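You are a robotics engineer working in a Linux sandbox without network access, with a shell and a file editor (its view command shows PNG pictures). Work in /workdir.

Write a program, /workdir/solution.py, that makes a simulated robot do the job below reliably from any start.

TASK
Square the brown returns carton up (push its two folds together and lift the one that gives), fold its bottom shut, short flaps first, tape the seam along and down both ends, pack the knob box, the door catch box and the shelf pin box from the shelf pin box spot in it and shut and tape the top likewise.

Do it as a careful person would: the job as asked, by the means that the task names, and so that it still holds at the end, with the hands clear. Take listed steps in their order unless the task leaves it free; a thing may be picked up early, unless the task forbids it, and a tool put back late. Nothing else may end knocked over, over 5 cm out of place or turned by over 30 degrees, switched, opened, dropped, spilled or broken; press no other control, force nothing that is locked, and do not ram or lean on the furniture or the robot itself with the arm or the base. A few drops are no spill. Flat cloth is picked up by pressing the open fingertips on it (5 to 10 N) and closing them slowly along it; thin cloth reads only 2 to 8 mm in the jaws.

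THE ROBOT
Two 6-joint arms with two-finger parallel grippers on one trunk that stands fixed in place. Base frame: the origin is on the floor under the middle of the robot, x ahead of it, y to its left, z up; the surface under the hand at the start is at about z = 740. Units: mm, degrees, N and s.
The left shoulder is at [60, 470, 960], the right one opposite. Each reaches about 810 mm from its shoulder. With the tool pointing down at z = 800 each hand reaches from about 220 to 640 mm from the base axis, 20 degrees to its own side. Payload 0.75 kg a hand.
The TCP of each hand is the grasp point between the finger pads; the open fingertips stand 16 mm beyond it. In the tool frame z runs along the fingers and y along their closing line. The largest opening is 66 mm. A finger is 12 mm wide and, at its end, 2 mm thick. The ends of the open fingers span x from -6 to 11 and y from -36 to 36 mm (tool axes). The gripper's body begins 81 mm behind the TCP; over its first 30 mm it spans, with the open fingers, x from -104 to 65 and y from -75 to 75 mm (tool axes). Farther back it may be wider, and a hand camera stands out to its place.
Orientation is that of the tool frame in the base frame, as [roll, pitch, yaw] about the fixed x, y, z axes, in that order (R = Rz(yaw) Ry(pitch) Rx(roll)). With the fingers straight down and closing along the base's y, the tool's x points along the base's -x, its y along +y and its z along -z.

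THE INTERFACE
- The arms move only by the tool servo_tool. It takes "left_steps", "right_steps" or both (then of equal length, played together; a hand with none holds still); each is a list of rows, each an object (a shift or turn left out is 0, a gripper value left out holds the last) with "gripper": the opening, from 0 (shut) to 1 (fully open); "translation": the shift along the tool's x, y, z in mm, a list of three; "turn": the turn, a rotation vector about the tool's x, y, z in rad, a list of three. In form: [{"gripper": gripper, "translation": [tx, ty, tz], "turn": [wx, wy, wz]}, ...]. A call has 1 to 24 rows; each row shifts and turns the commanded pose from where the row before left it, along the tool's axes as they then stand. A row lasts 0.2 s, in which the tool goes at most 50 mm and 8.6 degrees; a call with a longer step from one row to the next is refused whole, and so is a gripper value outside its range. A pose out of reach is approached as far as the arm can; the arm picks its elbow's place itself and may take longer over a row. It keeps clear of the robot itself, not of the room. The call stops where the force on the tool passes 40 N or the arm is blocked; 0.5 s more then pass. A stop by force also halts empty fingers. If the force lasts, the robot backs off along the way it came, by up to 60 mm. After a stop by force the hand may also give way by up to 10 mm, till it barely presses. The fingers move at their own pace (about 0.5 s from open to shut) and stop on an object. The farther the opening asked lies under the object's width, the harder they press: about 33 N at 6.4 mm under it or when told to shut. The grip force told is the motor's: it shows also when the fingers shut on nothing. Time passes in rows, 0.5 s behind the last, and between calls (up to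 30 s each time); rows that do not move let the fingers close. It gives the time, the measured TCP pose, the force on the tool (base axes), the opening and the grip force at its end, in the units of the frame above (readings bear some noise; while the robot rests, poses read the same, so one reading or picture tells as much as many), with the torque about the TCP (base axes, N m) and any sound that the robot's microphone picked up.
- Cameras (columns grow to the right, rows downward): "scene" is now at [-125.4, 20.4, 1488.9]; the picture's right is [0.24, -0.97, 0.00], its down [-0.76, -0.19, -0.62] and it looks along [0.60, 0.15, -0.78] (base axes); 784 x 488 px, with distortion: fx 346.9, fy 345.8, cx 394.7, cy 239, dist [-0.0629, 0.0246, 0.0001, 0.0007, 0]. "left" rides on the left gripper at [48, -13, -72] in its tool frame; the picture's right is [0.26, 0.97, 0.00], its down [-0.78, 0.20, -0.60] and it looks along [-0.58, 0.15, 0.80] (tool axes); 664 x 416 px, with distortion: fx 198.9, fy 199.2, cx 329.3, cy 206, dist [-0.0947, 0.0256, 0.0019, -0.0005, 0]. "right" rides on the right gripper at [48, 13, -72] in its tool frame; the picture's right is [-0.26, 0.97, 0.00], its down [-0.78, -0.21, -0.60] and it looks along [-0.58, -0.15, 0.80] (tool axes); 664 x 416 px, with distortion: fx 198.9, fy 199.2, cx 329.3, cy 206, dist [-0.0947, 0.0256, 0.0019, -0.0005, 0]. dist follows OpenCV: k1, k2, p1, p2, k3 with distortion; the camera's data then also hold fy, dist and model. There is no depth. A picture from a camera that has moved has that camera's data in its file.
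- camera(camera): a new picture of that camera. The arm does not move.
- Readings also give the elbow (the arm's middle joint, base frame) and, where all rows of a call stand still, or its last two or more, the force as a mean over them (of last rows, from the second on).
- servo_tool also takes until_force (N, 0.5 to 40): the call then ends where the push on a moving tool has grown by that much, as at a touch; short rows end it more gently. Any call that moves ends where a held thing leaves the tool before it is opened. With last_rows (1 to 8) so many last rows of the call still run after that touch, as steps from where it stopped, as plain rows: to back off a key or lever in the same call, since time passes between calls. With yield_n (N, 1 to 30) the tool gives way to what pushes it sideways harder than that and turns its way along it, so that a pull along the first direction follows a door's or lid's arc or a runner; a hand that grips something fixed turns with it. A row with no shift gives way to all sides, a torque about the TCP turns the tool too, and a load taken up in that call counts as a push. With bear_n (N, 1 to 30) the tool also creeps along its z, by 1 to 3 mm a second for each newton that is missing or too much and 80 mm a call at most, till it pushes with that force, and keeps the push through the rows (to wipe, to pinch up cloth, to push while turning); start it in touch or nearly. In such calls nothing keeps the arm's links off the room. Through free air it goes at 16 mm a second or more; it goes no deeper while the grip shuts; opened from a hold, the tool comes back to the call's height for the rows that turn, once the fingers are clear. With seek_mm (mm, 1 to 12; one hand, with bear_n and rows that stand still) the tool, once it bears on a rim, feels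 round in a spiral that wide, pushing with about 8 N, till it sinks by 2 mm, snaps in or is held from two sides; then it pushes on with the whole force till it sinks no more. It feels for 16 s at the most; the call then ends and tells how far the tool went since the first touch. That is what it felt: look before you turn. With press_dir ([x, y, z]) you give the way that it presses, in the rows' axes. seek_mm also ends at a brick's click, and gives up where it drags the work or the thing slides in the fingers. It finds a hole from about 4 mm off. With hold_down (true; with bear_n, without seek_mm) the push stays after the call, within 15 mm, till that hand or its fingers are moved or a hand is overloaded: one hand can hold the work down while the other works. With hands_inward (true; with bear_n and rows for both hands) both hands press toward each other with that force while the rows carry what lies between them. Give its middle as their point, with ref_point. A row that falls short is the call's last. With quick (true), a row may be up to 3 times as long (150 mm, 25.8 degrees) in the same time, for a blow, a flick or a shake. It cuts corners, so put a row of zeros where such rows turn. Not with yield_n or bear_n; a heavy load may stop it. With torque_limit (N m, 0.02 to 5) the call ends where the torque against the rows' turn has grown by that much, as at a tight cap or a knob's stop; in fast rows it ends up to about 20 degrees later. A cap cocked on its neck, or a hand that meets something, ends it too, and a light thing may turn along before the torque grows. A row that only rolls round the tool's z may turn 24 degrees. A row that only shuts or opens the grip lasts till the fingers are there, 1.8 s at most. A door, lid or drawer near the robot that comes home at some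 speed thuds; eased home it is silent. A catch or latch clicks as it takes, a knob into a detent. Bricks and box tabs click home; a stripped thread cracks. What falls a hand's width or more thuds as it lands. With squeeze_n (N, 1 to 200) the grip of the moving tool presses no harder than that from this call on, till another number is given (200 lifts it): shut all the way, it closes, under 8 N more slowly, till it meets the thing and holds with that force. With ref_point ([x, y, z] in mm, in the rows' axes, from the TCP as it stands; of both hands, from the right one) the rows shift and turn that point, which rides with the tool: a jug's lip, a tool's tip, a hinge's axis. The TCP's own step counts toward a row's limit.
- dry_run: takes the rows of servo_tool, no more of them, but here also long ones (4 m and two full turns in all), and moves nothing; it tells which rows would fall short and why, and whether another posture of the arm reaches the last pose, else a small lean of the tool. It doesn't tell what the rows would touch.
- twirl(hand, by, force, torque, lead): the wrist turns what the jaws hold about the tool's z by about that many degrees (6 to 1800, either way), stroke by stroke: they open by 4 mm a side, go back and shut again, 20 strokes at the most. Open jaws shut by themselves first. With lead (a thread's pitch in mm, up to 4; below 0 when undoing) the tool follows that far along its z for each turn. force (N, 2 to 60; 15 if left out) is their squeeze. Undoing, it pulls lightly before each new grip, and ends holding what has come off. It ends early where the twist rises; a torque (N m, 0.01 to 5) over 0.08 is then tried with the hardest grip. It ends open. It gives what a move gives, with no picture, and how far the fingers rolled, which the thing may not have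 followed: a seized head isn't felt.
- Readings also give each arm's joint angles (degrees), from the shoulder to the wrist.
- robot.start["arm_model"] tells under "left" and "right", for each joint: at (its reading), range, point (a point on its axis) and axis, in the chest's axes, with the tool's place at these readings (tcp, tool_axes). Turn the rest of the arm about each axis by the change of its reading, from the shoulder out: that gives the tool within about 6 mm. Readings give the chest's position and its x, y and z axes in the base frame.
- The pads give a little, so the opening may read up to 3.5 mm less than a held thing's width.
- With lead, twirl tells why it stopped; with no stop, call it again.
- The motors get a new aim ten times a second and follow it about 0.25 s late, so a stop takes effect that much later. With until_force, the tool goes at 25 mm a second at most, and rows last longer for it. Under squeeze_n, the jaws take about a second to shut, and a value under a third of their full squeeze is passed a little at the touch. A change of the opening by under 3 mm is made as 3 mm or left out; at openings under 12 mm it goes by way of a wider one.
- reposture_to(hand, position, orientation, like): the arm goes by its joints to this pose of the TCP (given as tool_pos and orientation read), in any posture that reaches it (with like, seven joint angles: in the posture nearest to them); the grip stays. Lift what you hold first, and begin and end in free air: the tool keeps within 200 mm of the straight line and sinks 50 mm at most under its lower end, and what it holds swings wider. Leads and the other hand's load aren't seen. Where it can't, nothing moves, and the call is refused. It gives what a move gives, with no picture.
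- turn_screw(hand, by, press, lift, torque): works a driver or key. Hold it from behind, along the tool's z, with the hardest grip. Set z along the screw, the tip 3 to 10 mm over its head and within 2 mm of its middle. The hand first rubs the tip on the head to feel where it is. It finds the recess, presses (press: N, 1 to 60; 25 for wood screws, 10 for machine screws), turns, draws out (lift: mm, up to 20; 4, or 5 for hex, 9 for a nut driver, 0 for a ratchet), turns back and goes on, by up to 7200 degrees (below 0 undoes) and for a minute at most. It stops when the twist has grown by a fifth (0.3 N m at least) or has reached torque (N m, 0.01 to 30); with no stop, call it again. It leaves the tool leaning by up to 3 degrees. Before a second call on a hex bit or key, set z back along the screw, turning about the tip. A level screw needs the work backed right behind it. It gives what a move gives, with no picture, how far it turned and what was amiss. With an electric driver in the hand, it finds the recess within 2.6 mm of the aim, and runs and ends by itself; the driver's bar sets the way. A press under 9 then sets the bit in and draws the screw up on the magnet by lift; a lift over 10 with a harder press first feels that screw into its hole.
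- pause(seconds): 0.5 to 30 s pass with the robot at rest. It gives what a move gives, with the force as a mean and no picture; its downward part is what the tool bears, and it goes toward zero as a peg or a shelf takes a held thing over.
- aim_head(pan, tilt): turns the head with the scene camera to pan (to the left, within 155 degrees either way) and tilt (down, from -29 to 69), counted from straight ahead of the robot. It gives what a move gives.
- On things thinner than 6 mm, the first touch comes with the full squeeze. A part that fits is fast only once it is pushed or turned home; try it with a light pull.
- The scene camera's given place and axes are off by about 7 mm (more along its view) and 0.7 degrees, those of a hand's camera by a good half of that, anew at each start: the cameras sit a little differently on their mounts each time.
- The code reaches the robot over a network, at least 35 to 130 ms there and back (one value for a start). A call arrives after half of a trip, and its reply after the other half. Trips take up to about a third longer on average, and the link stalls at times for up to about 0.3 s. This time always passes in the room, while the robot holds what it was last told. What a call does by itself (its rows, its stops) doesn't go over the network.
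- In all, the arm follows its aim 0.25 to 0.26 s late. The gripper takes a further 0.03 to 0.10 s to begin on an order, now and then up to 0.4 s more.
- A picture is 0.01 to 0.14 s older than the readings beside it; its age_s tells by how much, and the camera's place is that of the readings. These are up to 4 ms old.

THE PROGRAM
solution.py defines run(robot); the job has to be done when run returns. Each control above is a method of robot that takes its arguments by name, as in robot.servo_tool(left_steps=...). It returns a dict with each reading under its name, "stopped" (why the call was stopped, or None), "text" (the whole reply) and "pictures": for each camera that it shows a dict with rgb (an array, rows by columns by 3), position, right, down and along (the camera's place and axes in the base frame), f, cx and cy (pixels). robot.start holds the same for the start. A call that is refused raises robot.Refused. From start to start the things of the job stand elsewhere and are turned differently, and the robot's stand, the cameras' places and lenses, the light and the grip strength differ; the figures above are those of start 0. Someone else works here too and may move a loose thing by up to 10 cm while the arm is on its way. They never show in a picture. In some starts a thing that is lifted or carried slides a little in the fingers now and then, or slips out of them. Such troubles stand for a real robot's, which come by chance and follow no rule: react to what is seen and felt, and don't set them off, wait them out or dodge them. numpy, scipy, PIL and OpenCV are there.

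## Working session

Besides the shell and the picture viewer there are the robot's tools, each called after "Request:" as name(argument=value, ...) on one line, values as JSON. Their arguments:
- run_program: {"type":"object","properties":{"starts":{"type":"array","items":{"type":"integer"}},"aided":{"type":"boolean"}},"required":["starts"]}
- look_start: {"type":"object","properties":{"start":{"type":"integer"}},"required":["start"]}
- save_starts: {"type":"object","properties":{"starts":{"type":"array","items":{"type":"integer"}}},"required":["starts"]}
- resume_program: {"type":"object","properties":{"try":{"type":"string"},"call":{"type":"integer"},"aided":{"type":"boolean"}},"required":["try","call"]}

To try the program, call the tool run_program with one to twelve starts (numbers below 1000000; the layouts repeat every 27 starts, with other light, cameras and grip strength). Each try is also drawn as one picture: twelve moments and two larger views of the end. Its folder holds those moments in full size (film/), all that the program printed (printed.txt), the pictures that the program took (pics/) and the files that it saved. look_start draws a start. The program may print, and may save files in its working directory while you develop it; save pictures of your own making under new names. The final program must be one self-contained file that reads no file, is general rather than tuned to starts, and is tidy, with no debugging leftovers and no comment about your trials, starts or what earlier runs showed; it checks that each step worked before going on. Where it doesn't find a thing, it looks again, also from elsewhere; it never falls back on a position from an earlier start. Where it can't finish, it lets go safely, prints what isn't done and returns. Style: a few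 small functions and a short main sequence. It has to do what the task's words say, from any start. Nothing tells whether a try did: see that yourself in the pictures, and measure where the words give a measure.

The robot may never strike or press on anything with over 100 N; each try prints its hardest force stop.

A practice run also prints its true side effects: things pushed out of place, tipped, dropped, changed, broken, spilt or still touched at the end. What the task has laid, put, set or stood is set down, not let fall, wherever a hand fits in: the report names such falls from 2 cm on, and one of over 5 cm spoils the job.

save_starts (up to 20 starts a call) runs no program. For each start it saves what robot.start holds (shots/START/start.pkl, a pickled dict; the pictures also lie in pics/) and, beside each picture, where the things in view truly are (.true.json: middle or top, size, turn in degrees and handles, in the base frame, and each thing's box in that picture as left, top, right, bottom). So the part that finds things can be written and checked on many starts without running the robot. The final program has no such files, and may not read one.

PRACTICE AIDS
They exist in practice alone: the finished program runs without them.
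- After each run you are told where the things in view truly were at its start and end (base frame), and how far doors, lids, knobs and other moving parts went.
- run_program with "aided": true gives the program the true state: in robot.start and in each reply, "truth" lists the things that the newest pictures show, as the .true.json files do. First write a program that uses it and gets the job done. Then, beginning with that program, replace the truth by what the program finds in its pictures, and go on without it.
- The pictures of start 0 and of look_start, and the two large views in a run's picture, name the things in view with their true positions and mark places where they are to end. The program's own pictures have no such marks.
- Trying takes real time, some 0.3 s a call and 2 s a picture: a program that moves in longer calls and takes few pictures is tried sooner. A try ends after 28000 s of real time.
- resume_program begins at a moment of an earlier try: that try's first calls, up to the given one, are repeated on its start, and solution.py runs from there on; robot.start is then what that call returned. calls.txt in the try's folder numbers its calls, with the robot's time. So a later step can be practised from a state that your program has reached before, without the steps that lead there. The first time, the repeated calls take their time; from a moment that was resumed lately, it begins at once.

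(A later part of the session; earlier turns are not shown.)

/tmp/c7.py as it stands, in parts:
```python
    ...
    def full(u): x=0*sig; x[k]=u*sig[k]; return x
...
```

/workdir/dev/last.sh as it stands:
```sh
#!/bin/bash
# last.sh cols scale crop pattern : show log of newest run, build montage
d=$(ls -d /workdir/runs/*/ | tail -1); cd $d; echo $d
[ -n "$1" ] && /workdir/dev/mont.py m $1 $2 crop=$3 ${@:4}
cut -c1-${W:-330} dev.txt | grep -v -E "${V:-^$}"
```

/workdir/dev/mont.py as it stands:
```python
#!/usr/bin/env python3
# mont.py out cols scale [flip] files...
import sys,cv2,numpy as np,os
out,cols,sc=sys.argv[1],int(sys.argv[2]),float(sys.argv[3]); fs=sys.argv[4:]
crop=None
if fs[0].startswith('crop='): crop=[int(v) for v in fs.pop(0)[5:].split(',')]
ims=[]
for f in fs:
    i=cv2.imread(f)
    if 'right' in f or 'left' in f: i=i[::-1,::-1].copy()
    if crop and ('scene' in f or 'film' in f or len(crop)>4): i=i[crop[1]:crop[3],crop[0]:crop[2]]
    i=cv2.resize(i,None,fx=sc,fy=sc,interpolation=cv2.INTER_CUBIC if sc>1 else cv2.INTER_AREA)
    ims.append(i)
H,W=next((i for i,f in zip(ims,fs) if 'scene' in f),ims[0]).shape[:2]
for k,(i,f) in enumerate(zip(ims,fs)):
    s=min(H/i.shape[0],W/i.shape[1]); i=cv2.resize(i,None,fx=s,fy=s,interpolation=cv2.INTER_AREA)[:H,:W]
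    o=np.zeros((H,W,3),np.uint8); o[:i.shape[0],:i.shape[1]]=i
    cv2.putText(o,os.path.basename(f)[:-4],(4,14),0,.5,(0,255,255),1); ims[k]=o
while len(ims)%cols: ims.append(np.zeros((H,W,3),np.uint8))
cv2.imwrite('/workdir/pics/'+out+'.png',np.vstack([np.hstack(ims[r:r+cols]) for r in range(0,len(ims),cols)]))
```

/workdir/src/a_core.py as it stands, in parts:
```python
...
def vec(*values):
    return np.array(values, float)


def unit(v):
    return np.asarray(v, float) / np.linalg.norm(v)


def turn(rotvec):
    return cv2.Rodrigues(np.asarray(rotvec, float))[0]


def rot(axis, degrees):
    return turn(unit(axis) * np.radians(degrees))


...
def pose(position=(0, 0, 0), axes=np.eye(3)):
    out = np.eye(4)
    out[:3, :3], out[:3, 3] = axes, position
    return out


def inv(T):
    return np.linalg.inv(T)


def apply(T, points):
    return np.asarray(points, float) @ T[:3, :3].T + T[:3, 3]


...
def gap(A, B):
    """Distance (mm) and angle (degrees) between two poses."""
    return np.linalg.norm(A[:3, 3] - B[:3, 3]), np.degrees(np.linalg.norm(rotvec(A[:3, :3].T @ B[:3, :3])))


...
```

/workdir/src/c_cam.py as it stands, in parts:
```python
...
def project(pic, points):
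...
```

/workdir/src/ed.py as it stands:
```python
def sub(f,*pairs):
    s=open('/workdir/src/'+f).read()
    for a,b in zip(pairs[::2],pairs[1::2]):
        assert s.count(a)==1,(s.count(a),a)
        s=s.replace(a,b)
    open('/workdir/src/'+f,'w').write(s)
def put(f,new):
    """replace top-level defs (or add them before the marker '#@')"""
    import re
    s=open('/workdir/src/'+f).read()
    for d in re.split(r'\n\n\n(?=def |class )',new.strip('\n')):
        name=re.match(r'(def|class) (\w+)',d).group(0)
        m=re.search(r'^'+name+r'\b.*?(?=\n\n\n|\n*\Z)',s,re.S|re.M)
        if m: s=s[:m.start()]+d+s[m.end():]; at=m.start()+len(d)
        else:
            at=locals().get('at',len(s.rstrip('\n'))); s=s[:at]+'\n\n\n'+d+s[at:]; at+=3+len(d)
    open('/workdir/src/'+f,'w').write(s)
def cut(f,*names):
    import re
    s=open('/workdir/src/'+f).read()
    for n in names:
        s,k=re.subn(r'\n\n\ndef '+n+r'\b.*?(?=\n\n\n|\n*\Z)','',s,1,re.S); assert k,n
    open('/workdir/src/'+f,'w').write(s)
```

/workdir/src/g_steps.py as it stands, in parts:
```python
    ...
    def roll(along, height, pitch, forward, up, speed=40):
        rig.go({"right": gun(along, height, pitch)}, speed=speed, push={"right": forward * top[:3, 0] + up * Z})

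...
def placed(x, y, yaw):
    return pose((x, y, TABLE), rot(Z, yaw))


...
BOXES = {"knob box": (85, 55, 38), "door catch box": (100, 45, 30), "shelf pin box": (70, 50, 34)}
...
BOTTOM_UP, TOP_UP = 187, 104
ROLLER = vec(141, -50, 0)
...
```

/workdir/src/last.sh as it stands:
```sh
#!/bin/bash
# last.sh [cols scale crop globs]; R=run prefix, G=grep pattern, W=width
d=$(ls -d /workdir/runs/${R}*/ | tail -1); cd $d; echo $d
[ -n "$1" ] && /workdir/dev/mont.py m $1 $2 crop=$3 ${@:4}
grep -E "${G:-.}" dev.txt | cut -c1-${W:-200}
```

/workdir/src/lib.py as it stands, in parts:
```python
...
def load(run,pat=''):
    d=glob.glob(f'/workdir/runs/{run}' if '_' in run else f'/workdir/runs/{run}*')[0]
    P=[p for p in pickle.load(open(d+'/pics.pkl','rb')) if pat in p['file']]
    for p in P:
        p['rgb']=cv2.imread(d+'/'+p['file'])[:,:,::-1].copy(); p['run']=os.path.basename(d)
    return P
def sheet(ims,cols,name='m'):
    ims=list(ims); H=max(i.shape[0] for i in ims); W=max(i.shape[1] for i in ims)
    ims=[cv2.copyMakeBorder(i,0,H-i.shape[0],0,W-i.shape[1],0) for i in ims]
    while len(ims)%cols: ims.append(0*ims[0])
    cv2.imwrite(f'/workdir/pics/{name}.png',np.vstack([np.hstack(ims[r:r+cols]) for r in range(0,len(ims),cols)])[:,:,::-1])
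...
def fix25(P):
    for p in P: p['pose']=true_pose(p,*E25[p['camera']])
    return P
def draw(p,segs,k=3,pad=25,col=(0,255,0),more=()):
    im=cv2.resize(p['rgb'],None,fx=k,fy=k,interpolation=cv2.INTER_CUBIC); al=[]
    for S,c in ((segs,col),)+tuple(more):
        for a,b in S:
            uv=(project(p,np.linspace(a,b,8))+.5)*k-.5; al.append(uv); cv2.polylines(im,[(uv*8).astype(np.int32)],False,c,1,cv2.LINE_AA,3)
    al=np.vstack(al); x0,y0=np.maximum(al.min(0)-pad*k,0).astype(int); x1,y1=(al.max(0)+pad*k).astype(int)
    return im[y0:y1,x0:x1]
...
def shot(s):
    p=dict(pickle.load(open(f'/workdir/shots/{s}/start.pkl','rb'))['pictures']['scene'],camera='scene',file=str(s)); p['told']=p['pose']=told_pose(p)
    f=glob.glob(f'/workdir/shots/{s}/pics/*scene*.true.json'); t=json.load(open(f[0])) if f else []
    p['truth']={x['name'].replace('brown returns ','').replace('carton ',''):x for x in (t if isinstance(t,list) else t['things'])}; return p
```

View /workdir/pics/m.png

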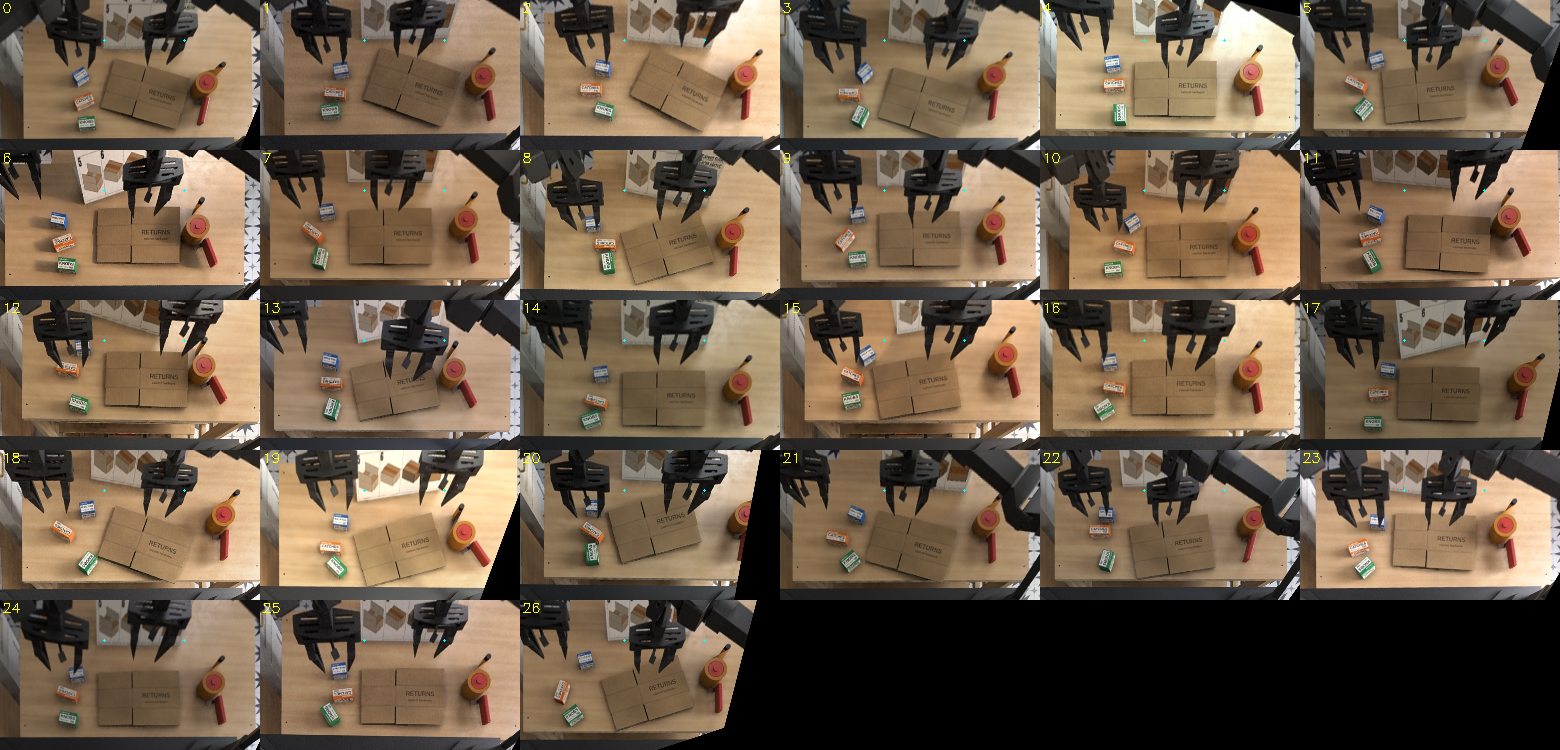

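```bash
cd /workdir/src; cat > e_fit.py <<'E'


def blur(image, sigma):
    return cv2.GaussianBlur(image, (0, 0), sigma)


def lookup(image, pixels):
    values = cv2.remap(image, pixels.reshape(len(pixels), -1, 2).astype(np.float32), None, cv2.INTER_LINEAR)
    return values.reshape(pixels.shape[:-1] + image.shape[2:])


def edge_field(pic):
    """For each pixel, how clearly an edge runs through it, as a vector at twice the edge's angle."""
    tones = blur(np.log(pic["rgb"] + np.float32(25)), 0.6)
    gx, gy = (cv2.Sobel(tones, -1, dx, 1 - dx, scale=1 / 8) for dx in (1, 0))
    contrast = blur((gx * gx + gy * gy).mean(2), 3) + 1e-4
    return np.dstack([(gy * gy - gx * gx).mean(2), (-2 * gx * gy).mean(2)]) / contrast[..., None]


def unhidden(eye, points, panels):
    """Which points (tries by points) the eye sees past the rectangular panels."""
    seen, rays = np.ones(points.shape[:2], bool), (points - eye).astype(np.float32)
    for panel in panels:
        u, v = panel[:, 1] - panel[:, 0], panel[:, 3] - panel[:, 0]
        frame = np.stack([w / (w * w).sum(1, keepdims=True) for w in (u, v, np.cross(u, v))], 2).astype(np.float32)
        start, way = (eye - panel[:, :1]).astype(np.float32) @ frame, rays @ frame
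        share = -start[..., 2:] / (way[..., 2:] + 1e-12)
        inside = np.abs(start[..., :2] + share * way[..., :2] - 0.5) < 0.5
        seen &= ~(inside[..., 0] & inside[..., 1] & (share[..., 0] < 0.997))
    return seen


def outline_score(pic, field, outlines):
    """How much edge lies under the visible parts of each try's outlines, and how long those are in pixels."""
    starts, steps = [], []
    for corners in outlines:
        count = max(24 // corners.shape[1], 1)
        steps.append(np.repeat(np.roll(corners, -1, 1) - corners, count, 1) / count)
        starts.append(corners[:, :1] + np.cumsum(steps[-1], 1) - steps[-1])
    pixels = project(pic, np.stack(starts, 1))
    along = np.roll(pixels, -1, 2) - pixels
    edges = lookup(field, pixels + along / 2).reshape(len(pixels), -1, 2)
    du, dv = np.moveaxis(along.reshape(edges.shape), 2, 0)
    seen = unhidden(pic["pose"][:3, 3], np.hstack(starts) + np.hstack(steps) / 2,
                    [corners for corners in outlines if corners.shape[1] == 4])
    length = np.hypot(du, dv) + 1e-6
    support = (edges[..., 0] * (du * du - dv * dv) + edges[..., 1] * 2 * du * dv) / length
    return (seen * support).sum(1), (seen * length).sum(1)


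def fit(pic, shape, guess, slack, bends=(), tries=1500):
    """Lay a shape's outlines on the picture's edges. Gives its pose, its bends and the mean support (about 0 to 2).

    The pose is sought within slack (x, y, z, roll, pitch, yaw) of the guess, and each bend within its (low, high).
    """
    def measure(values, sigma):
        values = values.reshape(-1, len(low))
        R = guess[:3, :3] @ Rotation.from_rotvec(values[:, 3:6], degrees=True).as_matrix()
        origins = apply(guess, values[:, None, :3])
        return outline_score(pic, blur(field, sigma),
                             [corners @ R.transpose(0, 2, 1) + origins for corners in shape(*values[:, 6:].T)])

    def score(values, sigma):
        support, length = measure(values, sigma)
        return (support - 0.2 / max(sigma, 1) * length).reshape(values.shape[:-1])

    field, chance = edge_field(pic), np.random.default_rng(pic["rgb"].sum())
    low, high = np.array([(-s, s) for s in slack] + list(bends), float).T
    pace = np.r_[2, 2, 2, 1, 1, 1, np.full(len(bends), 1.5)]
    best = chance.uniform(low, high, (tries, len(low)))
    scores = score(best, 4)
    for share, sigma, rounds in ((25, 3, 4), (70, 2, 6), (250, 1.2, 10), (750, 0.6, 14)):
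        best = best[np.argsort(-scores)[:tries // share + 2]]
        for _ in range(rounds):
            size = (len(best), 8 + 150 // len(best), len(low))
            kin = best[:, None] + sigma * pace * chance.standard_t(1.5, size) * (chance.random(size) < 0.45)
            kin = np.where(chance.random(size) < 0.08, chance.uniform(low, high, size), np.clip(kin, low, high))
            kin[:, 0] = best
            marks = score(kin, sigma)
            best, scores = kin[np.arange(len(kin)), marks.argmax(1)], marks.max(1)
    values = best[scores.argmax()]
    return guess @ pose(values[:3], turn(np.radians(values[3:6]))), values[6:], np.divide(*measure(values, 0.6))[0]


def outline(*corners):
    numbers = np.stack(np.broadcast_arrays(*(number for corner in corners for number in corner)), -1)
    return numbers.reshape(-1, len(corners), 3).astype(float)


def walls(corners, low, high):
    return [outline((*a, low), (*b, low), (*b, high), (*a, high)) for a, b in zip(corners, corners[1:] + corners[:1])]


def ring(x, y, z, radius):
    angles = np.radians(np.arange(0, 360, 15))
    return outline(*((x + radius * np.cos(a), y + radius * np.sin(a), z) for a in angles))


def box_shape(size):
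    x, y, z = size[0] / 2, size[1] / 2, size[2]
    corners = [(x, y), (-x, y), (-x, -y), (x, -y)]
    label = outline(*((0.94 * a, 0.66 * b - 0.26 * y, z) for a, b in corners))
    return lambda: walls(corners, 0, z) + [outline(*((a, b, z) for a, b in corners)), label]


def gun_shape(eye):
    """The tape gun's roll, hub and roller, and its handle's silhouette as seen from this point."""
    _, y, z = unit(np.cross(X, eye - (0, -17, 0)) * (0, 11, 15)) * (0, 11, 15)
    handle = outline((-153, y - 17, z), (-33, y - 17, z), (-33, -y - 17, -z), (-153, -y - 17, -z))
    return lambda: [ring(*HUB, 54), ring(*HUB, 37.5), ring(*ROLLER[:2], 26, 12), handle]


def sleeve_shape(angle):
    """The carton lying on one long wall, opened by this angle, with the slots between its flaps."""
    shift, height = 170 * np.cos(np.radians(angle)), 4 + 174 * np.sin(np.radians(angle))
    left, right = (120 - shift, height), (-120 - shift, height)
    sides = walls([(120, 3), left, right, (-120, 3)], -136, 136)
    return [corners[..., (0, 2, 1)] for corners in sides]


def carton_shape(rim):
    """The standing carton, skewed by an angle, with its near, right, far and left flap each bent in by one."""
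    def shape(skew, *flaps):
        lean = 88 * np.sin(np.radians(skew))
        corners = [(123 + lean, 88), (-123 + lean, 88), (-123 - lean, -88), (123 - lean, -88)]
        panels = walls(corners, 0, rim)
        for wall, inward, drop, bend in zip(panels[:4], (-Y, X, Y, -X), (0, 4, 0, 4), np.radians(flaps)):
            hinge = 0.987 * wall[:, 2:] + 0.013 * wall[:, :1:-1] - drop * Z
            reach = np.outer(np.sin(bend), 86 * inward + 2 * Z) + np.outer(np.cos(bend), 85 * Z)
            panels.append(np.hstack([hinge, hinge[:, ::-1] + reach[:, None]]))
        return panels
    return shape
E
cat > f_find.py <<'E'


def colour_spots(pic, hue, low, high, height):
    """The three likeliest places on the table, between two corners, of something strongly coloured."""
    places = np.stack(np.meshgrid(*map(np.arange, low, high, (3, 3)), [height], indexing="ij"), -1)[:, :, 0]
    hsv = cv2.cvtColor(lookup(pic["rgb"], project(pic, places)) + np.float32(8), cv2.COLOR_RGB2HSV)
    likeness = blur(np.exp(-(((hsv[..., 0] - hue[0] + 180) % 360 - 180) / hue[1]) ** 2) * hsv[..., 1] ** 4, 5)
    spots = []
    for _ in range(3):
        spots.append(places.reshape(-1, 3)[likeness.argmax()])
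        likeness[np.linalg.norm(places - spots[-1], axis=2) < 70] = 0
    return spots
E
cat >> g_steps.py <<'E'


HUB = vec(35, 8, 24)
HUES = {"knob box": (135, 35), "door catch box": (19, 8), "shelf pin box": (222, 25), "tape gun": (0, 9)}
E
cat > /tmp/v1.py <<'E'
from lib import *
yw=lambda T:np.degrees(np.arctan2(T[1,0],T[0,0]))
for s in range(int(sys.argv[1]),27,2):
    p=shot(s); o=f'{s}: '; T=p['truth']; t0=time.process_time()
    for n in BOXES:
        if n not in T: continue
        sp=colour_spots(p,HUES[n],(200,-100),(740,440),765); P,_,q=fit(p,box_shape(BOXES[n]),placed(*sp[0][:2],0),(50,50,0,0,0,200),tries=2500)
        o+=f"{n[0]} s{np.linalg.norm((sp[0]-T[n]['centre'])[:2]):.0f} e{np.linalg.norm((P[:3,3]-T[n]['centre'])[:2]):.0f} a{(yw(P)-T[n]['yaw']+180)%360-180:.0f} q{q:.2f} | "
    if 'red tape gun' in T:
        t=T['red tape gun']; sp=colour_spots(p,HUES['tape gun'],(200,-750),(750,-300),790); G=pose((*sp[0][:2],769),rot(Z,10))
        P,_,q=fit(p,gun_shape(apply(inv(G),p['pose'][:3,3])),G@pose((45,0,0)),(100,60,0,0,0,60),tries=4000)
        o+=f"gun s{np.linalg.norm((sp[0]-t['centre'])[:2]):.0f} e{np.linalg.norm((P[:3,3]-t['centre'])[:2]):.0f} a{yw(P)-t['yaw']:.0f} q{q:.2f} | "
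    l=T['left wall']; ax=np.array(l['axis']); S=placed(*(2*np.array(l['centre'])-l['pivot'])[:2],np.degrees(np.arctan2(ax[1],ax[0]))-90)@pose((-120,0,0))
    P,b,q=fit(p,sleeve_shape,placed(430,-50,90),(200,150,0,0,0,45),[(0,5)],tries=12000)
    print(o+f"sl e{gap(P,S)[0]:.0f} a{yw(P)-yw(S):.0f} b{b[0]:.0f} q{q:.2f} t{time.process_time()-t0:.0f}",flush=True)
E
./py /tmp/v1.py 0 >/tmp/o1 & ./py /tmp/v1.py 1 > /tmp/o2; wait; sort -n /tmp/o1 /tmp/o2
```

```text
0: k s21 e10 a1 q1.35 | d s19 e11 a-1 q1.17 | s s14 e17 a-0 q1.22 | gun s39 e32 a2 q1.43 | sl e24 a2 b0 q1.34 t3
1: k s50 e16 a0 q1.38 | d s52 e18 a1 q1.36 | s s52 e22 a-1 q1.27 | gun s64 e36 a-1 q1.21 | sl e27 a0 b1 q1.33 t3
2: k s44 e12 a-0 q1.53 | d s46 e13 a-1 q1.25 | s s44 e15 a-1 q1.17 | sl e20 a-0 b0 q1.73 t3
3: k s33 e7 a-1 q1.65 | d s38 e9 a1 q1.20 | s s24 e7 a0 q1.12 | gun s34 e10 a-0 q1.37 | sl e2 a0 b0 q1.41 t3
4: k s42 e11 a-1 q1.50 | d s44 e14 a-0 q1.28 | s s42 e15 a-1 q1.47 | sl e18 a-1 b1 q1.69 t3
5: k s39 e3 a0 q1.32 | d s53 e2 a-1 q1.34 | s s31 e3 a-3 q1.28 | sl e7 a-0 b0 q1.46 t3
6: k s42 e10 a-0 q1.54 | d s21 e10 a1 q1.32 | s s42 e13 a1 q1.68 | gun s52 e18 a-2 q1.41 | sl e20 a-0 b2 q1.75 t3
7: k s52 e17 a0 q1.45 | d s37 e20 a1 q1.32 | s s41 e19 a-1 q1.24 | sl e17 a-0 b1 q1.64 t3
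8: k s38 e11 a-2 q1.75 | d s31 e12 a0 q1.18 | s s14 e35 a92 q1.54 | sl e14 a-1 b1 q1.52 t3
9: k s28 e10 a0 q1.46 | d s60 e11 a1 q1.15 | s s26 e12 a-1 q1.04 | sl e10 a0 b1 q1.59 t3
10: k s39 e24 a1 q1.21 | d s54 e26 a1 q1.24 | s s24 e27 a2 q1.28 | sl e20 a2 b0 q1.55 t3
11: k s30 e14 a0 q1.48 | d s48 e15 a1 q1.37 | s s24 e17 a1 q1.56 | gun s49 e13 a-1 q1.59 | sl e12 a1 b0 q1.79 t3
12: k s31 e6 a-0 q1.54 | d s39 e7 a0 q0.90 | s s44 e44 a178 q1.14 | gun s72 e7 a-3 q1.63 | sl e7 a-1 b0 q1.84 t3
13: k s27 e3 a-0 q1.66 | d s24 e1 a-0 q1.16 | s s32 e2 a-1 q1.41 | sl e6 a-0 b0 q1.51 t3
14: k s38 e5 a-1 q1.49 | d s28 e3 a1 q1.22 | s s35 e7 a-1 q1.40 | sl e11 a-1 b1 q1.75 t3
15: k s35 e5 a-0 q1.42 | d s58 e6 a0 q1.37 | s s31 e6 a0 q1.27 | sl e8 a-0 b1 q1.67 t3
16: k s20 e5 a0 q1.60 | d s43 e7 a0 q1.31 | s s43 e12 a-2 q1.07 | sl e14 a-0 b1 q1.45 t3
17: k s28 e11 a1 q1.42 | d s29 e14 a-0 q1.14 | s s19 e17 a-0 q1.33 | gun s31 e7 a2 q1.54 | sl e4 a0 b0 q1.48 t3
18: k s27 e7 a0 q1.64 | d s37 e8 a2 q1.18 | s s26 e4 a0 q1.46 | sl e2 a0 b1 q1.46 t3
19: k s18 e16 a-2 q1.57 | d s26 e18 a-1 q1.35 | s s31 e19 a-0 q1.45 | gun s47 e17 a-3 q1.80 | sl e16 a-1 b1 q1.46 t3
20: k s29 e14 a-0 q1.58 | d s48 e15 a1 q1.32 | s s46 e51 a93 q1.16 | sl e14 a0 b3 q1.40 t3
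21: k s30 e10 a1 q1.36 | d s47 e9 a1 q1.34 | s s35 e11 a-1 q1.39 | sl e4 a0 b0 q1.53 t3
22: k s29 e1 a-0 q1.49 | d s37 e5 a-0 q1.25 | s s30 e5 a-1 q1.03 | sl e7 a2 b1 q1.38 t3
23: k s24 e11 a0 q1.39 | d s34 e9 a-0 q1.24 | s s44 e58 a-105 q0.79 | sl e9 a0 b1 q1.48 t3
24: k s22 e15 a-1 q1.45 | d s35 e17 a2 q1.35 | s s31 e17 a4 q0.96 | sl e14 a-0 b0 q1.66 t3
25: k s27 e14 a-2 q1.53 | d s29 e15 a0 q1.28 | s s47 e20 a-1 q1.36 | gun s42 e6 a-3 q1.47 | sl e15 a-1 b1 q1.51 t3
26: k s25 e8 a-1 q1.34 | d s61 e12 a0 q1.52 | s s16 e12 a2 q1.44 | sl e10 a1 b1 q1.47 t3
```

```bash
cd /workdir/src; cat >> lib.py <<'E'
yw=lambda T:np.degrees(np.arctan2(T[1,0],T[0,0]))
def true_state(T):
    """('sleeve',pose,angle) or (rim,pose,[skew,near,right,far,left])"""
    l=T.get('left wall'); f=T.get('carton')
    if not l: return None
    ax=np.array(l['axis'])
    if abs(ax[2])<.05: return 'sleeve',placed(*(2*np.array(l['centre'])-l['pivot'])[:2],np.degrees(np.arctan2(ax[1],ax[0]))-90)@pose((-120,0,0)),[l['now']]
    if abs(ax[2])<.995 or not f: return None
    z=f['centre'][2]
    if min(abs(z-876),abs(z-792))>4: return None
    P=placed(*f['centre'][:2],f['yaw']%180); n=P[:3,1]; P=placed(*(np.array(l['centre'])-122*P[:3,0])[:2],f['yaw']%180)
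    names=[f'{k} bottom flap' for k in('front','right','back','left')] if z>830 else [f'{k} top flap' for k in('back','right','front','left')]
    return BOTTOM_UP if z>830 else TOP_UP,P,[l['now']-90]+[T[k]['now'] if k in T else np.nan for k in names]
def segs(shape,P,b=()): return [(u,v) for c in shape(*[np.array([x]) for x in b]) for w in [apply(P,c[0])] for u,v in zip(w,np.roll(w,-1,0))]
E
cat > /tmp/v2.py <<'E'
from lib import *
np.set_printoptions(precision=0)
seen=set(); k=0
for run in ('039','040','041','042','043','044','045','046','047'):
  for p in fix25(load(run,'scene')):
    st=true_state(p['truth'])
    if not st or 'find' not in p['why']: continue
    key=(st[0],*(st[1][:2,3]//30),*(np.nan_to_num(st[2])/12).round(),p['hands']['left'][1,3]>300)
    if key in seen: continue
    seen.add(key); k+=1
    if k%2!=int(sys.argv[1]): continue
    t0=time.process_time()
    if st[0]=='sleeve': P,b,q=fit(p,sleeve_shape,placed(430,-20,90),(200,180,0,0,0,45),[(0,110)],tries=20000)
    else: P,b,q=fit(p,carton_shape(st[0]),placed(400,-20,110),(130,150,0,0,0,45),[(-8,8)]+[(-50,95),(-20,120)]*2,tries=16000)
    print(run,p['file'][:-10],(P-st[1])[:2,3],'%.1f'%(yw(P)-yw(st[1])),b,np.array(st[2]),'q%.2f t%.0f'%(q,time.process_time()-t0),'H' if p['hands']['left'][1,3]<300 else '',flush=True)
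E
./py /tmp/v2.py 0 >/tmp/o1 & ./py /tmp/v2.py 1 > /tmp/o2; wait; sort /tmp/o1 /tmp/o2 | sed 's/\. / /g; s/\.\]/]/g; s/  */ /g'
```

```text
039 p074_square [-1 -9] -0.8 [13] [11] q1.35 t2 H
039 p097_square [-3 -8] -0.2 [86] [86] q1.83 t2 
039 p108_short1 [59 58] 0.3 [ 1 -39 114 49 115] [-28 0 nan -0 0] q1.07 t3 
039 p116_short1 [70 14] -26.0 [ 8 16 16 -25 0] [-23 nan nan -0 0] q0.89 t3 
041 p108_short1 [-177 -11] -0.4 [ -5 -24 -16 -3 8] [ 0 0 nan nan 0] q1.23 t3 
041 p116_long1 [-175 10] -0.6 [ 7 14 2 -2 10] [ 1 0 nan nan 75] q1.27 t3 
042 p121_long1 [-176 13] -1.1 [ 8 -24 -14 -4 -3] [ 1 0 73 0 75] q1.08 t3 H
042 p123_long1 [ 2 -3] -3.4 [-2 1 76 3 85] [ 0 0 73 0 75] q1.30 t3 H
042 p126_long1 [ 1 -5] -1.0 [ 0 2 83 -0 120] [ 0 nan nan 0 75] q1.54 t3 
043 p074_square [12 -3] 1.2 [1] [2] q1.31 t1 H
043 p099_square [-3 -8] -0.5 [86] [86] q1.80 t1 
043 p110_short1 [ 3 -4] -0.4 [ 1 -0 -1 1 -1] [ 0 nan nan nan 0] q1.32 t3 
043 p118_long1 [ 0 -3] -0.8 [-1 2 80 1 97] [ 0 nan nan nan 75] q1.36 t3 
043 p141_long1 [ 3 -5] 1.3 [ 3 1 1 4 79] [-2 nan nan nan 75] q1.22 t3 
046 p126_long1b [ 2 -2] -0.4 [-1 1 89 1 13] [ 0 nan nan nan 86] q1.31 t3 
046 p149_tape1 [-2 -4] -0.1 [ -0 -20 92 49 88] [-0 90 90 90 90] q1.07 t3 H
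046 p201_flip [ 2 -3] 0.1 [ 2 -36 86 76 115] [-0 nan nan nan 90] q1.79 t3 
046 p208_flip [-0 -3] -1.1 [ -0 -37 88 -3 13] [-0 nan nan nan 90] q1.54 t3 
046 p219_splay [-1 -5] -1.6 [0 4 2 0 2] [-0 nan nan nan -0] q1.35 t3 
046 p228_splay [ 1 -4] 0.1 [ 2 4 -1 -0 1] [-0 nan nan nan -0] q1.15 t3 
047 p221_flip [ 1 -3] -0.5 [ 0 69 118 77 6] [-0 nan nan nan 90] q1.91 t3 
```

```bash
cd /workdir/src; cat > /tmp/v3.py <<'E'
from lib import *
ims=[]; W=pose(axes=rot(Z,-.55))
for run,f in (('041','p108'),('043','p118'),('046','p126'),('046','p208'),('046','p219'),('047','p255'),('043','p099'),('043','p074')):
    p=fix25(load(run,f))[0]; st=true_state(p['truth']); b=np.array(st[2])
    if len(b)>1: b[2]=b[4]; b=np.nan_to_num(b,nan=90 if f=='p208' else 0)
    sh=sleeve_shape if st[0]=='sleeve' else carton_shape(st[0]); S=segs(sh,W@st[1],b)
    k=2.6 if f!='p074' else 1.9
    im=draw(p,[(a,a+(b-a)*.12) for a,b in S]+[(b,b+(a-b)*.12) for a,b in S],k,10); ims.append(im)
sheet(ims,4)
E
./py /tmp/v3.py
```

```text
(no output)
```

View /workdir/pics/m.png

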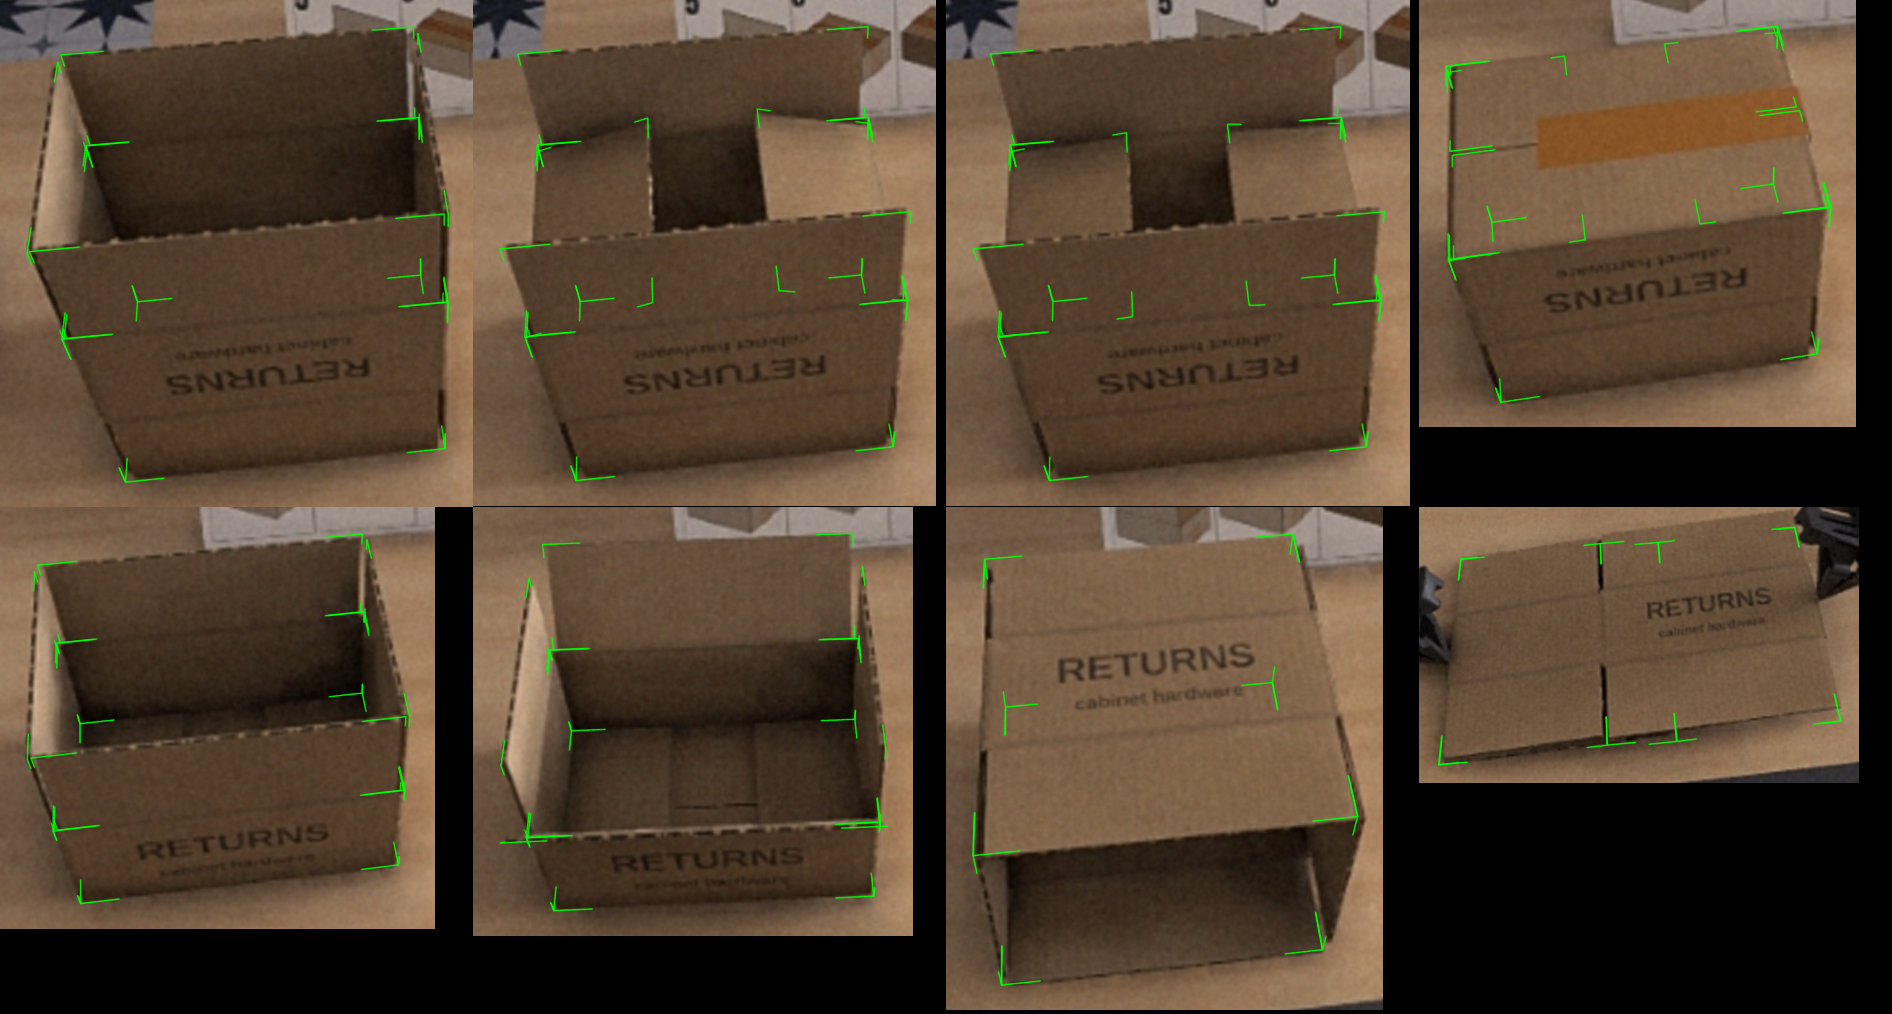

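```bash
cd /workdir/src; ./py - <<'E'
from ed import *
put('e_fit.py','''
def unhidden(eye, points, panels):
    """Which points (tries by points) the eye sees past the rectangular panels."""
    seen, rays = np.ones(points.shape[:2], bool), (points - eye).astype(np.float32)
    for panel in panels:
        u, v = panel[:, 1] - panel[:, 0], panel[:, 3] - panel[:, 0]
        frame = np.stack([w / (w * w).sum(1, keepdims=True) for w in (u, v, np.cross(u, v))], 2).astype(np.float32)
        start, way = (eye - panel[:, :1]).astype(np.float32) @ frame, rays @ frame
        share = -start[..., 2:] / (way[..., 2:] + 1e-12)
        inside = np.abs(start[..., :2] + share * way[..., :2] - 0.5) < 0.5
        seen &= ~(inside[..., 0] & inside[..., 1] & (share[..., 0] < 0.997))
    return seen


def crowding(pixels, middles, ways, seen):
    """How many visible sides of the outlines run along each piece, so that an edge counts only once."""
    corners = pixels[:, :, ::6]
    sides = (np.roll(corners, -1, 2) - corners).reshape(len(pixels), -1, 1) + 1e-6
    local = (middles[:, None] - corners.reshape(sides.shape)) * (1 / sides)
    there = np.take_along_axis(seen.reshape(len(seen), -1, 6), np.clip(6 * local.real, 0, 5).astype(int), 2)
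    there &= (np.abs(local.real - 0.5) < 0.5) & (np.abs((ways[:, None] * (np.abs(sides) / sides)).imag) < 0.35)
    return np.maximum((there * np.clip(1.6 - np.abs(local.imag) * np.abs(sides) / 2.5, 0, 1)).sum(1), 1)


def outline_score(pic, field, outlines):
    """How much edge lies under the visible parts of each try's outlines, and how long those are in pixels."""
    steps = [np.repeat(np.roll(line, -1, 1) - line, 24 // line.shape[1], 1) * line.shape[1] / 24 for line in outlines]
    starts = [line[:, :1] + np.cumsum(step, 1) - step for line, step in zip(outlines, steps)]
    seen = unhidden(pic["pose"][:3, 3], np.hstack(starts) + np.hstack(steps) / 2,
                    [line for line in outlines if line.shape[1] == 4])
    pixels = (project(pic, np.stack(starts, 1)) @ (1, 1j)).astype(np.complex64)
    pieces = (np.roll(pixels, -1, 2) - pixels).reshape(seen.shape) + 1e-6
    middles, ways = pixels.reshape(seen.shape) + pieces / 2, pieces / np.abs(pieces)
    lengths = seen * np.abs(pieces) / crowding(pixels, middles, ways, seen)
    edges = lookup(field, np.stack([middles.real, middles.imag], -1)) @ (1, 1j)
    return (lengths * (edges / ways ** 2).real).sum(1), lengths.sum(1)


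def sleeve_shape(angle):
    """The carton lying on one long wall and opened by this angle, with the creases of its flaps."""
    c, s = np.cos(np.radians(angle)), np.sin(np.radians(angle))
    half, height = 120 + 2 * s, 8 + 169 * s
    folds = [(half, 6 - 4 * s), (half - 170 * c, height), (-half - 170 * c, height), (-half, 2)]
    return [line[..., (0, 2, 1)] for line in walls(folds, -136, 136) + walls(folds, -50, 50)[:2]]
''')
E
sed -i 's/(130,150,0,0,0,45)/(120,115,0,0,0,45)/; s/tries=16000/tries=10000/; s/(P-st\[1\])\[:2,3\]/(P-pose(axes=rot(Z,-.55))@st[1])[:2,3]/; s/yw(P)-yw(st\[1\])/yw(P)-yw(st[1])+.55/' /tmp/v2.py
./py /tmp/v2.py 0 >/tmp/o1 & ./py /tmp/v2.py 1 > /tmp/o2; wait; sort /tmp/o1 /tmp/o2 | sed 's/\. / /g; s/\.\]/]/g; s/  */ /g'
```

```text
039 p074_square [-2 -5] -0.6 [12] [11] q1.27 t8 H
039 p097_square [-2 -4] 0.0 [86] [86] q1.67 t8 
039 p108_short1 [-10 31] 0.4 [ 4 3 119 13 79] [-28 0 nan -0 0] q0.99 t6 
039 p116_short1 [-12 17] -0.0 [ 8 1 -20 11 90] [-23 nan nan -0 0] q0.88 t6 
041 p108_short1 [ 1 -1] -0.1 [-0 1 8 0 1] [ 0 0 nan nan 0] q1.71 t6 
041 p116_long1 [0 1] -0.4 [-1 2 75 -0 83] [ 1 0 nan nan 75] q1.75 t6 
042 p121_long1 [1 2] -0.4 [-1 2 76 1 54] [ 1 0 73 0 75] q1.45 t6 H
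042 p123_long1 [1 1] -0.4 [ 1 1 78 1 112] [ 0 0 73 0 75] q1.51 t6 H
042 p126_long1 [ 3 -1] -0.5 [ 0 -0 82 2 116] [ 0 nan nan 0 75] q1.68 t6 
043 p074_square [ 2 -5] 0.1 [7] [2] q1.12 t7 H
043 p099_square [-2 -4] -0.1 [86] [86] q1.75 t7 
043 p110_short1 [ 1 -2] 0.5 [ 2 1 -0 0 1] [ 0 nan nan nan 0] q1.37 t7 
043 p118_long1 [ 2 -0] 0.3 [ 1 1 81 1 110] [ 0 nan nan nan 75] q1.50 t6 
043 p141_long1 [3 0] 1.7 [ 3 0 79 5 77] [-2 nan nan nan 75] q1.37 t6 
046 p126_long1b [1 1] 0.1 [-0 2 93 1 95] [ 0 nan nan nan 86] q1.51 t6 
046 p149_tape1 [-2 0] 0.2 [ 0 92 25 -43 107] [-0 90 90 90 90] q0.92 t6 H
046 p201_flip [1 0] 0.4 [ 2 -5 91 77 106] [-0 nan nan nan 90] q1.65 t6 
046 p208_flip [-0 1] 0.1 [ 1 69 110 -4 16] [-0 nan nan nan 90] q1.44 t6 
046 p219_splay [ 0 -1] -0.2 [ 0 1 14 1 1] [-0 nan nan nan -0] q1.53 t6 
046 p228_splay [ 2 -2] 0.0 [ 1 2 19 0 0] [-0 nan nan nan -0] q1.22 t6 
047 p221_flip [ 1 -0] 0.6 [ 1 -5 118 76 109] [-0 nan nan nan 90] q1.82 t6 
```

```bash
cd /workdir/src; for r in 043 039; do R=$r W=120 G='open_sleeve|  T .* th' ./last.sh | sed 's/open_sleeve.//; s/ q\[.*//; s/ins.*th/th/' | head -$([ $r = 043 ] && echo 34 || echo 0); done; R=043 G=zzz ./last.sh 3 1.6 180,190,580,400 'p07*' 'p080*' 'p081*'
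```

```text
/workdir/runs/043_start25/
#68 t101 come_down l p[399 238 835] e[1 1 -1] a0 F[2 0 4] g0.0
#68 t101 come_down r p[410 -218 835] e[4 1 -1] a0 F[-7 -5 2] g0.0
#69 t102 come_down l p[395 238 756] e[-3 0 0] a1 F[-6 4 6] g0.0
#69 t102 come_down r p[405 -218 762] e[-1 0 -2] a0 F[0 -2 4] g0.0
#70 t104 square_up.l p[400 227 756] e[2 5 -1] a1 F[-9 11 11] g0.0
#70 t104 square_up.r p[407 -203 762] e[1 0 -1] a0 F[-6 -5 3] g0.0
#71 t105 stay l p[399 223 756] e[1 0 -1] a0 F[-5 12 5] g0.0
#71 t105 stay r p[408 -202 762] e[2 1 -2] a0 F[-7 -11 4] g0.0
#72 t106 square_up.l p[400 222 756] e[2 -2 -1] a1 F[-1 9 5] g0.0
#72 t106 square_up.r p[406 -202 789] e[0 -1 -4] a0 F[0 -10 -6] g0.0
#73 t107 stay l p[400 222 756] e[2 -2 -1] a1 F[1 11 4] g0.0
#73 t107 stay r p[407 -202 790] e[1 -1 -3] a1 F[1 -11 -6] g0.0
   T 74 th2 bb=0 fb=0 lb=0 bt=0 ft=0 lt=0
#75 t108 stay l p[400 222 756] e[2 -2 0] a1 F[0 12 1] g0.0
#75 t108 stay r p[406 -200 791] e[0 1 -2] a1 F[1 -12 -5] g0.0
   T 76 th12 rb=-0
#77 t109 square_up.l p[398 218 756] e[0 -1 0] a1 F[-6 14 5] g0.0
#77 t109 square_up.r p[405 -198 813] e[-1 1 -3] a0 F[0 -10 -6] g0.0
#78 t110 square_up.l p[398 211 757] e[0 -2 1] a1 F[-8 8 3] g0.0
#78 t110 square_up.r p[406 -193 841] e[0 0 -2] a1 F[0 -5 -5] g0.0
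#79 t112 square_up.l p[399 198 755] e[0 0 0] a0 F[-6 7 4] g0.0
#79 t112 square_up.r p[406 -181 876] e[1 0 -2] a0 F[0 -4 -4] g0.0
#80 t113 square_up.l p[400 180 755] e[1 -1 0] a1 F[-7 8 4] g0.0
#80 t113 square_up.r p[405 -163 905] e[0 2 0] a0 F[1 -4 -3] g0.0
#81 t114 square_up.l p[398 158 757] e[-1 -2 2] a0 F[-5 5 4] g0.0
#81 t114 square_up.r p[404 -143 924] e[-1 2 2] a0 F[-6 -7 -1] g0.0
#82 t115 square_up.l p[400 136 755] e[0 0 2] a0 F[-7 6 4] g0.0
#82 t115 square_up.r p[404 -122 929] e[-1 2 1] a0 F[-8 -8 1] g0.0
   T 99 th86
   T 110 th90
   T 141 th88 lb=75
/workdir/runs/043_start25/[ WARN:0@0.027] global loadsave.cpp:275 findDecoder imread_('p080*'): can't open/read file: check file path/integrity
Traceback (most recent call last):
  File "/workdir/dev/mont.py", line 12, in <module>
    i=cv2.resize(i,None,fx=sc,fy=sc,interpolation=cv2.INTER_CUBIC if sc>1 else cv2.INTER_AREA)
cv2.error: OpenCV(4.12.0) /io/opencv/modules/imgproc/src/resize.cpp:4208: error: (-215:Assertion failed) !ssize.empty() in function 'resize'
```

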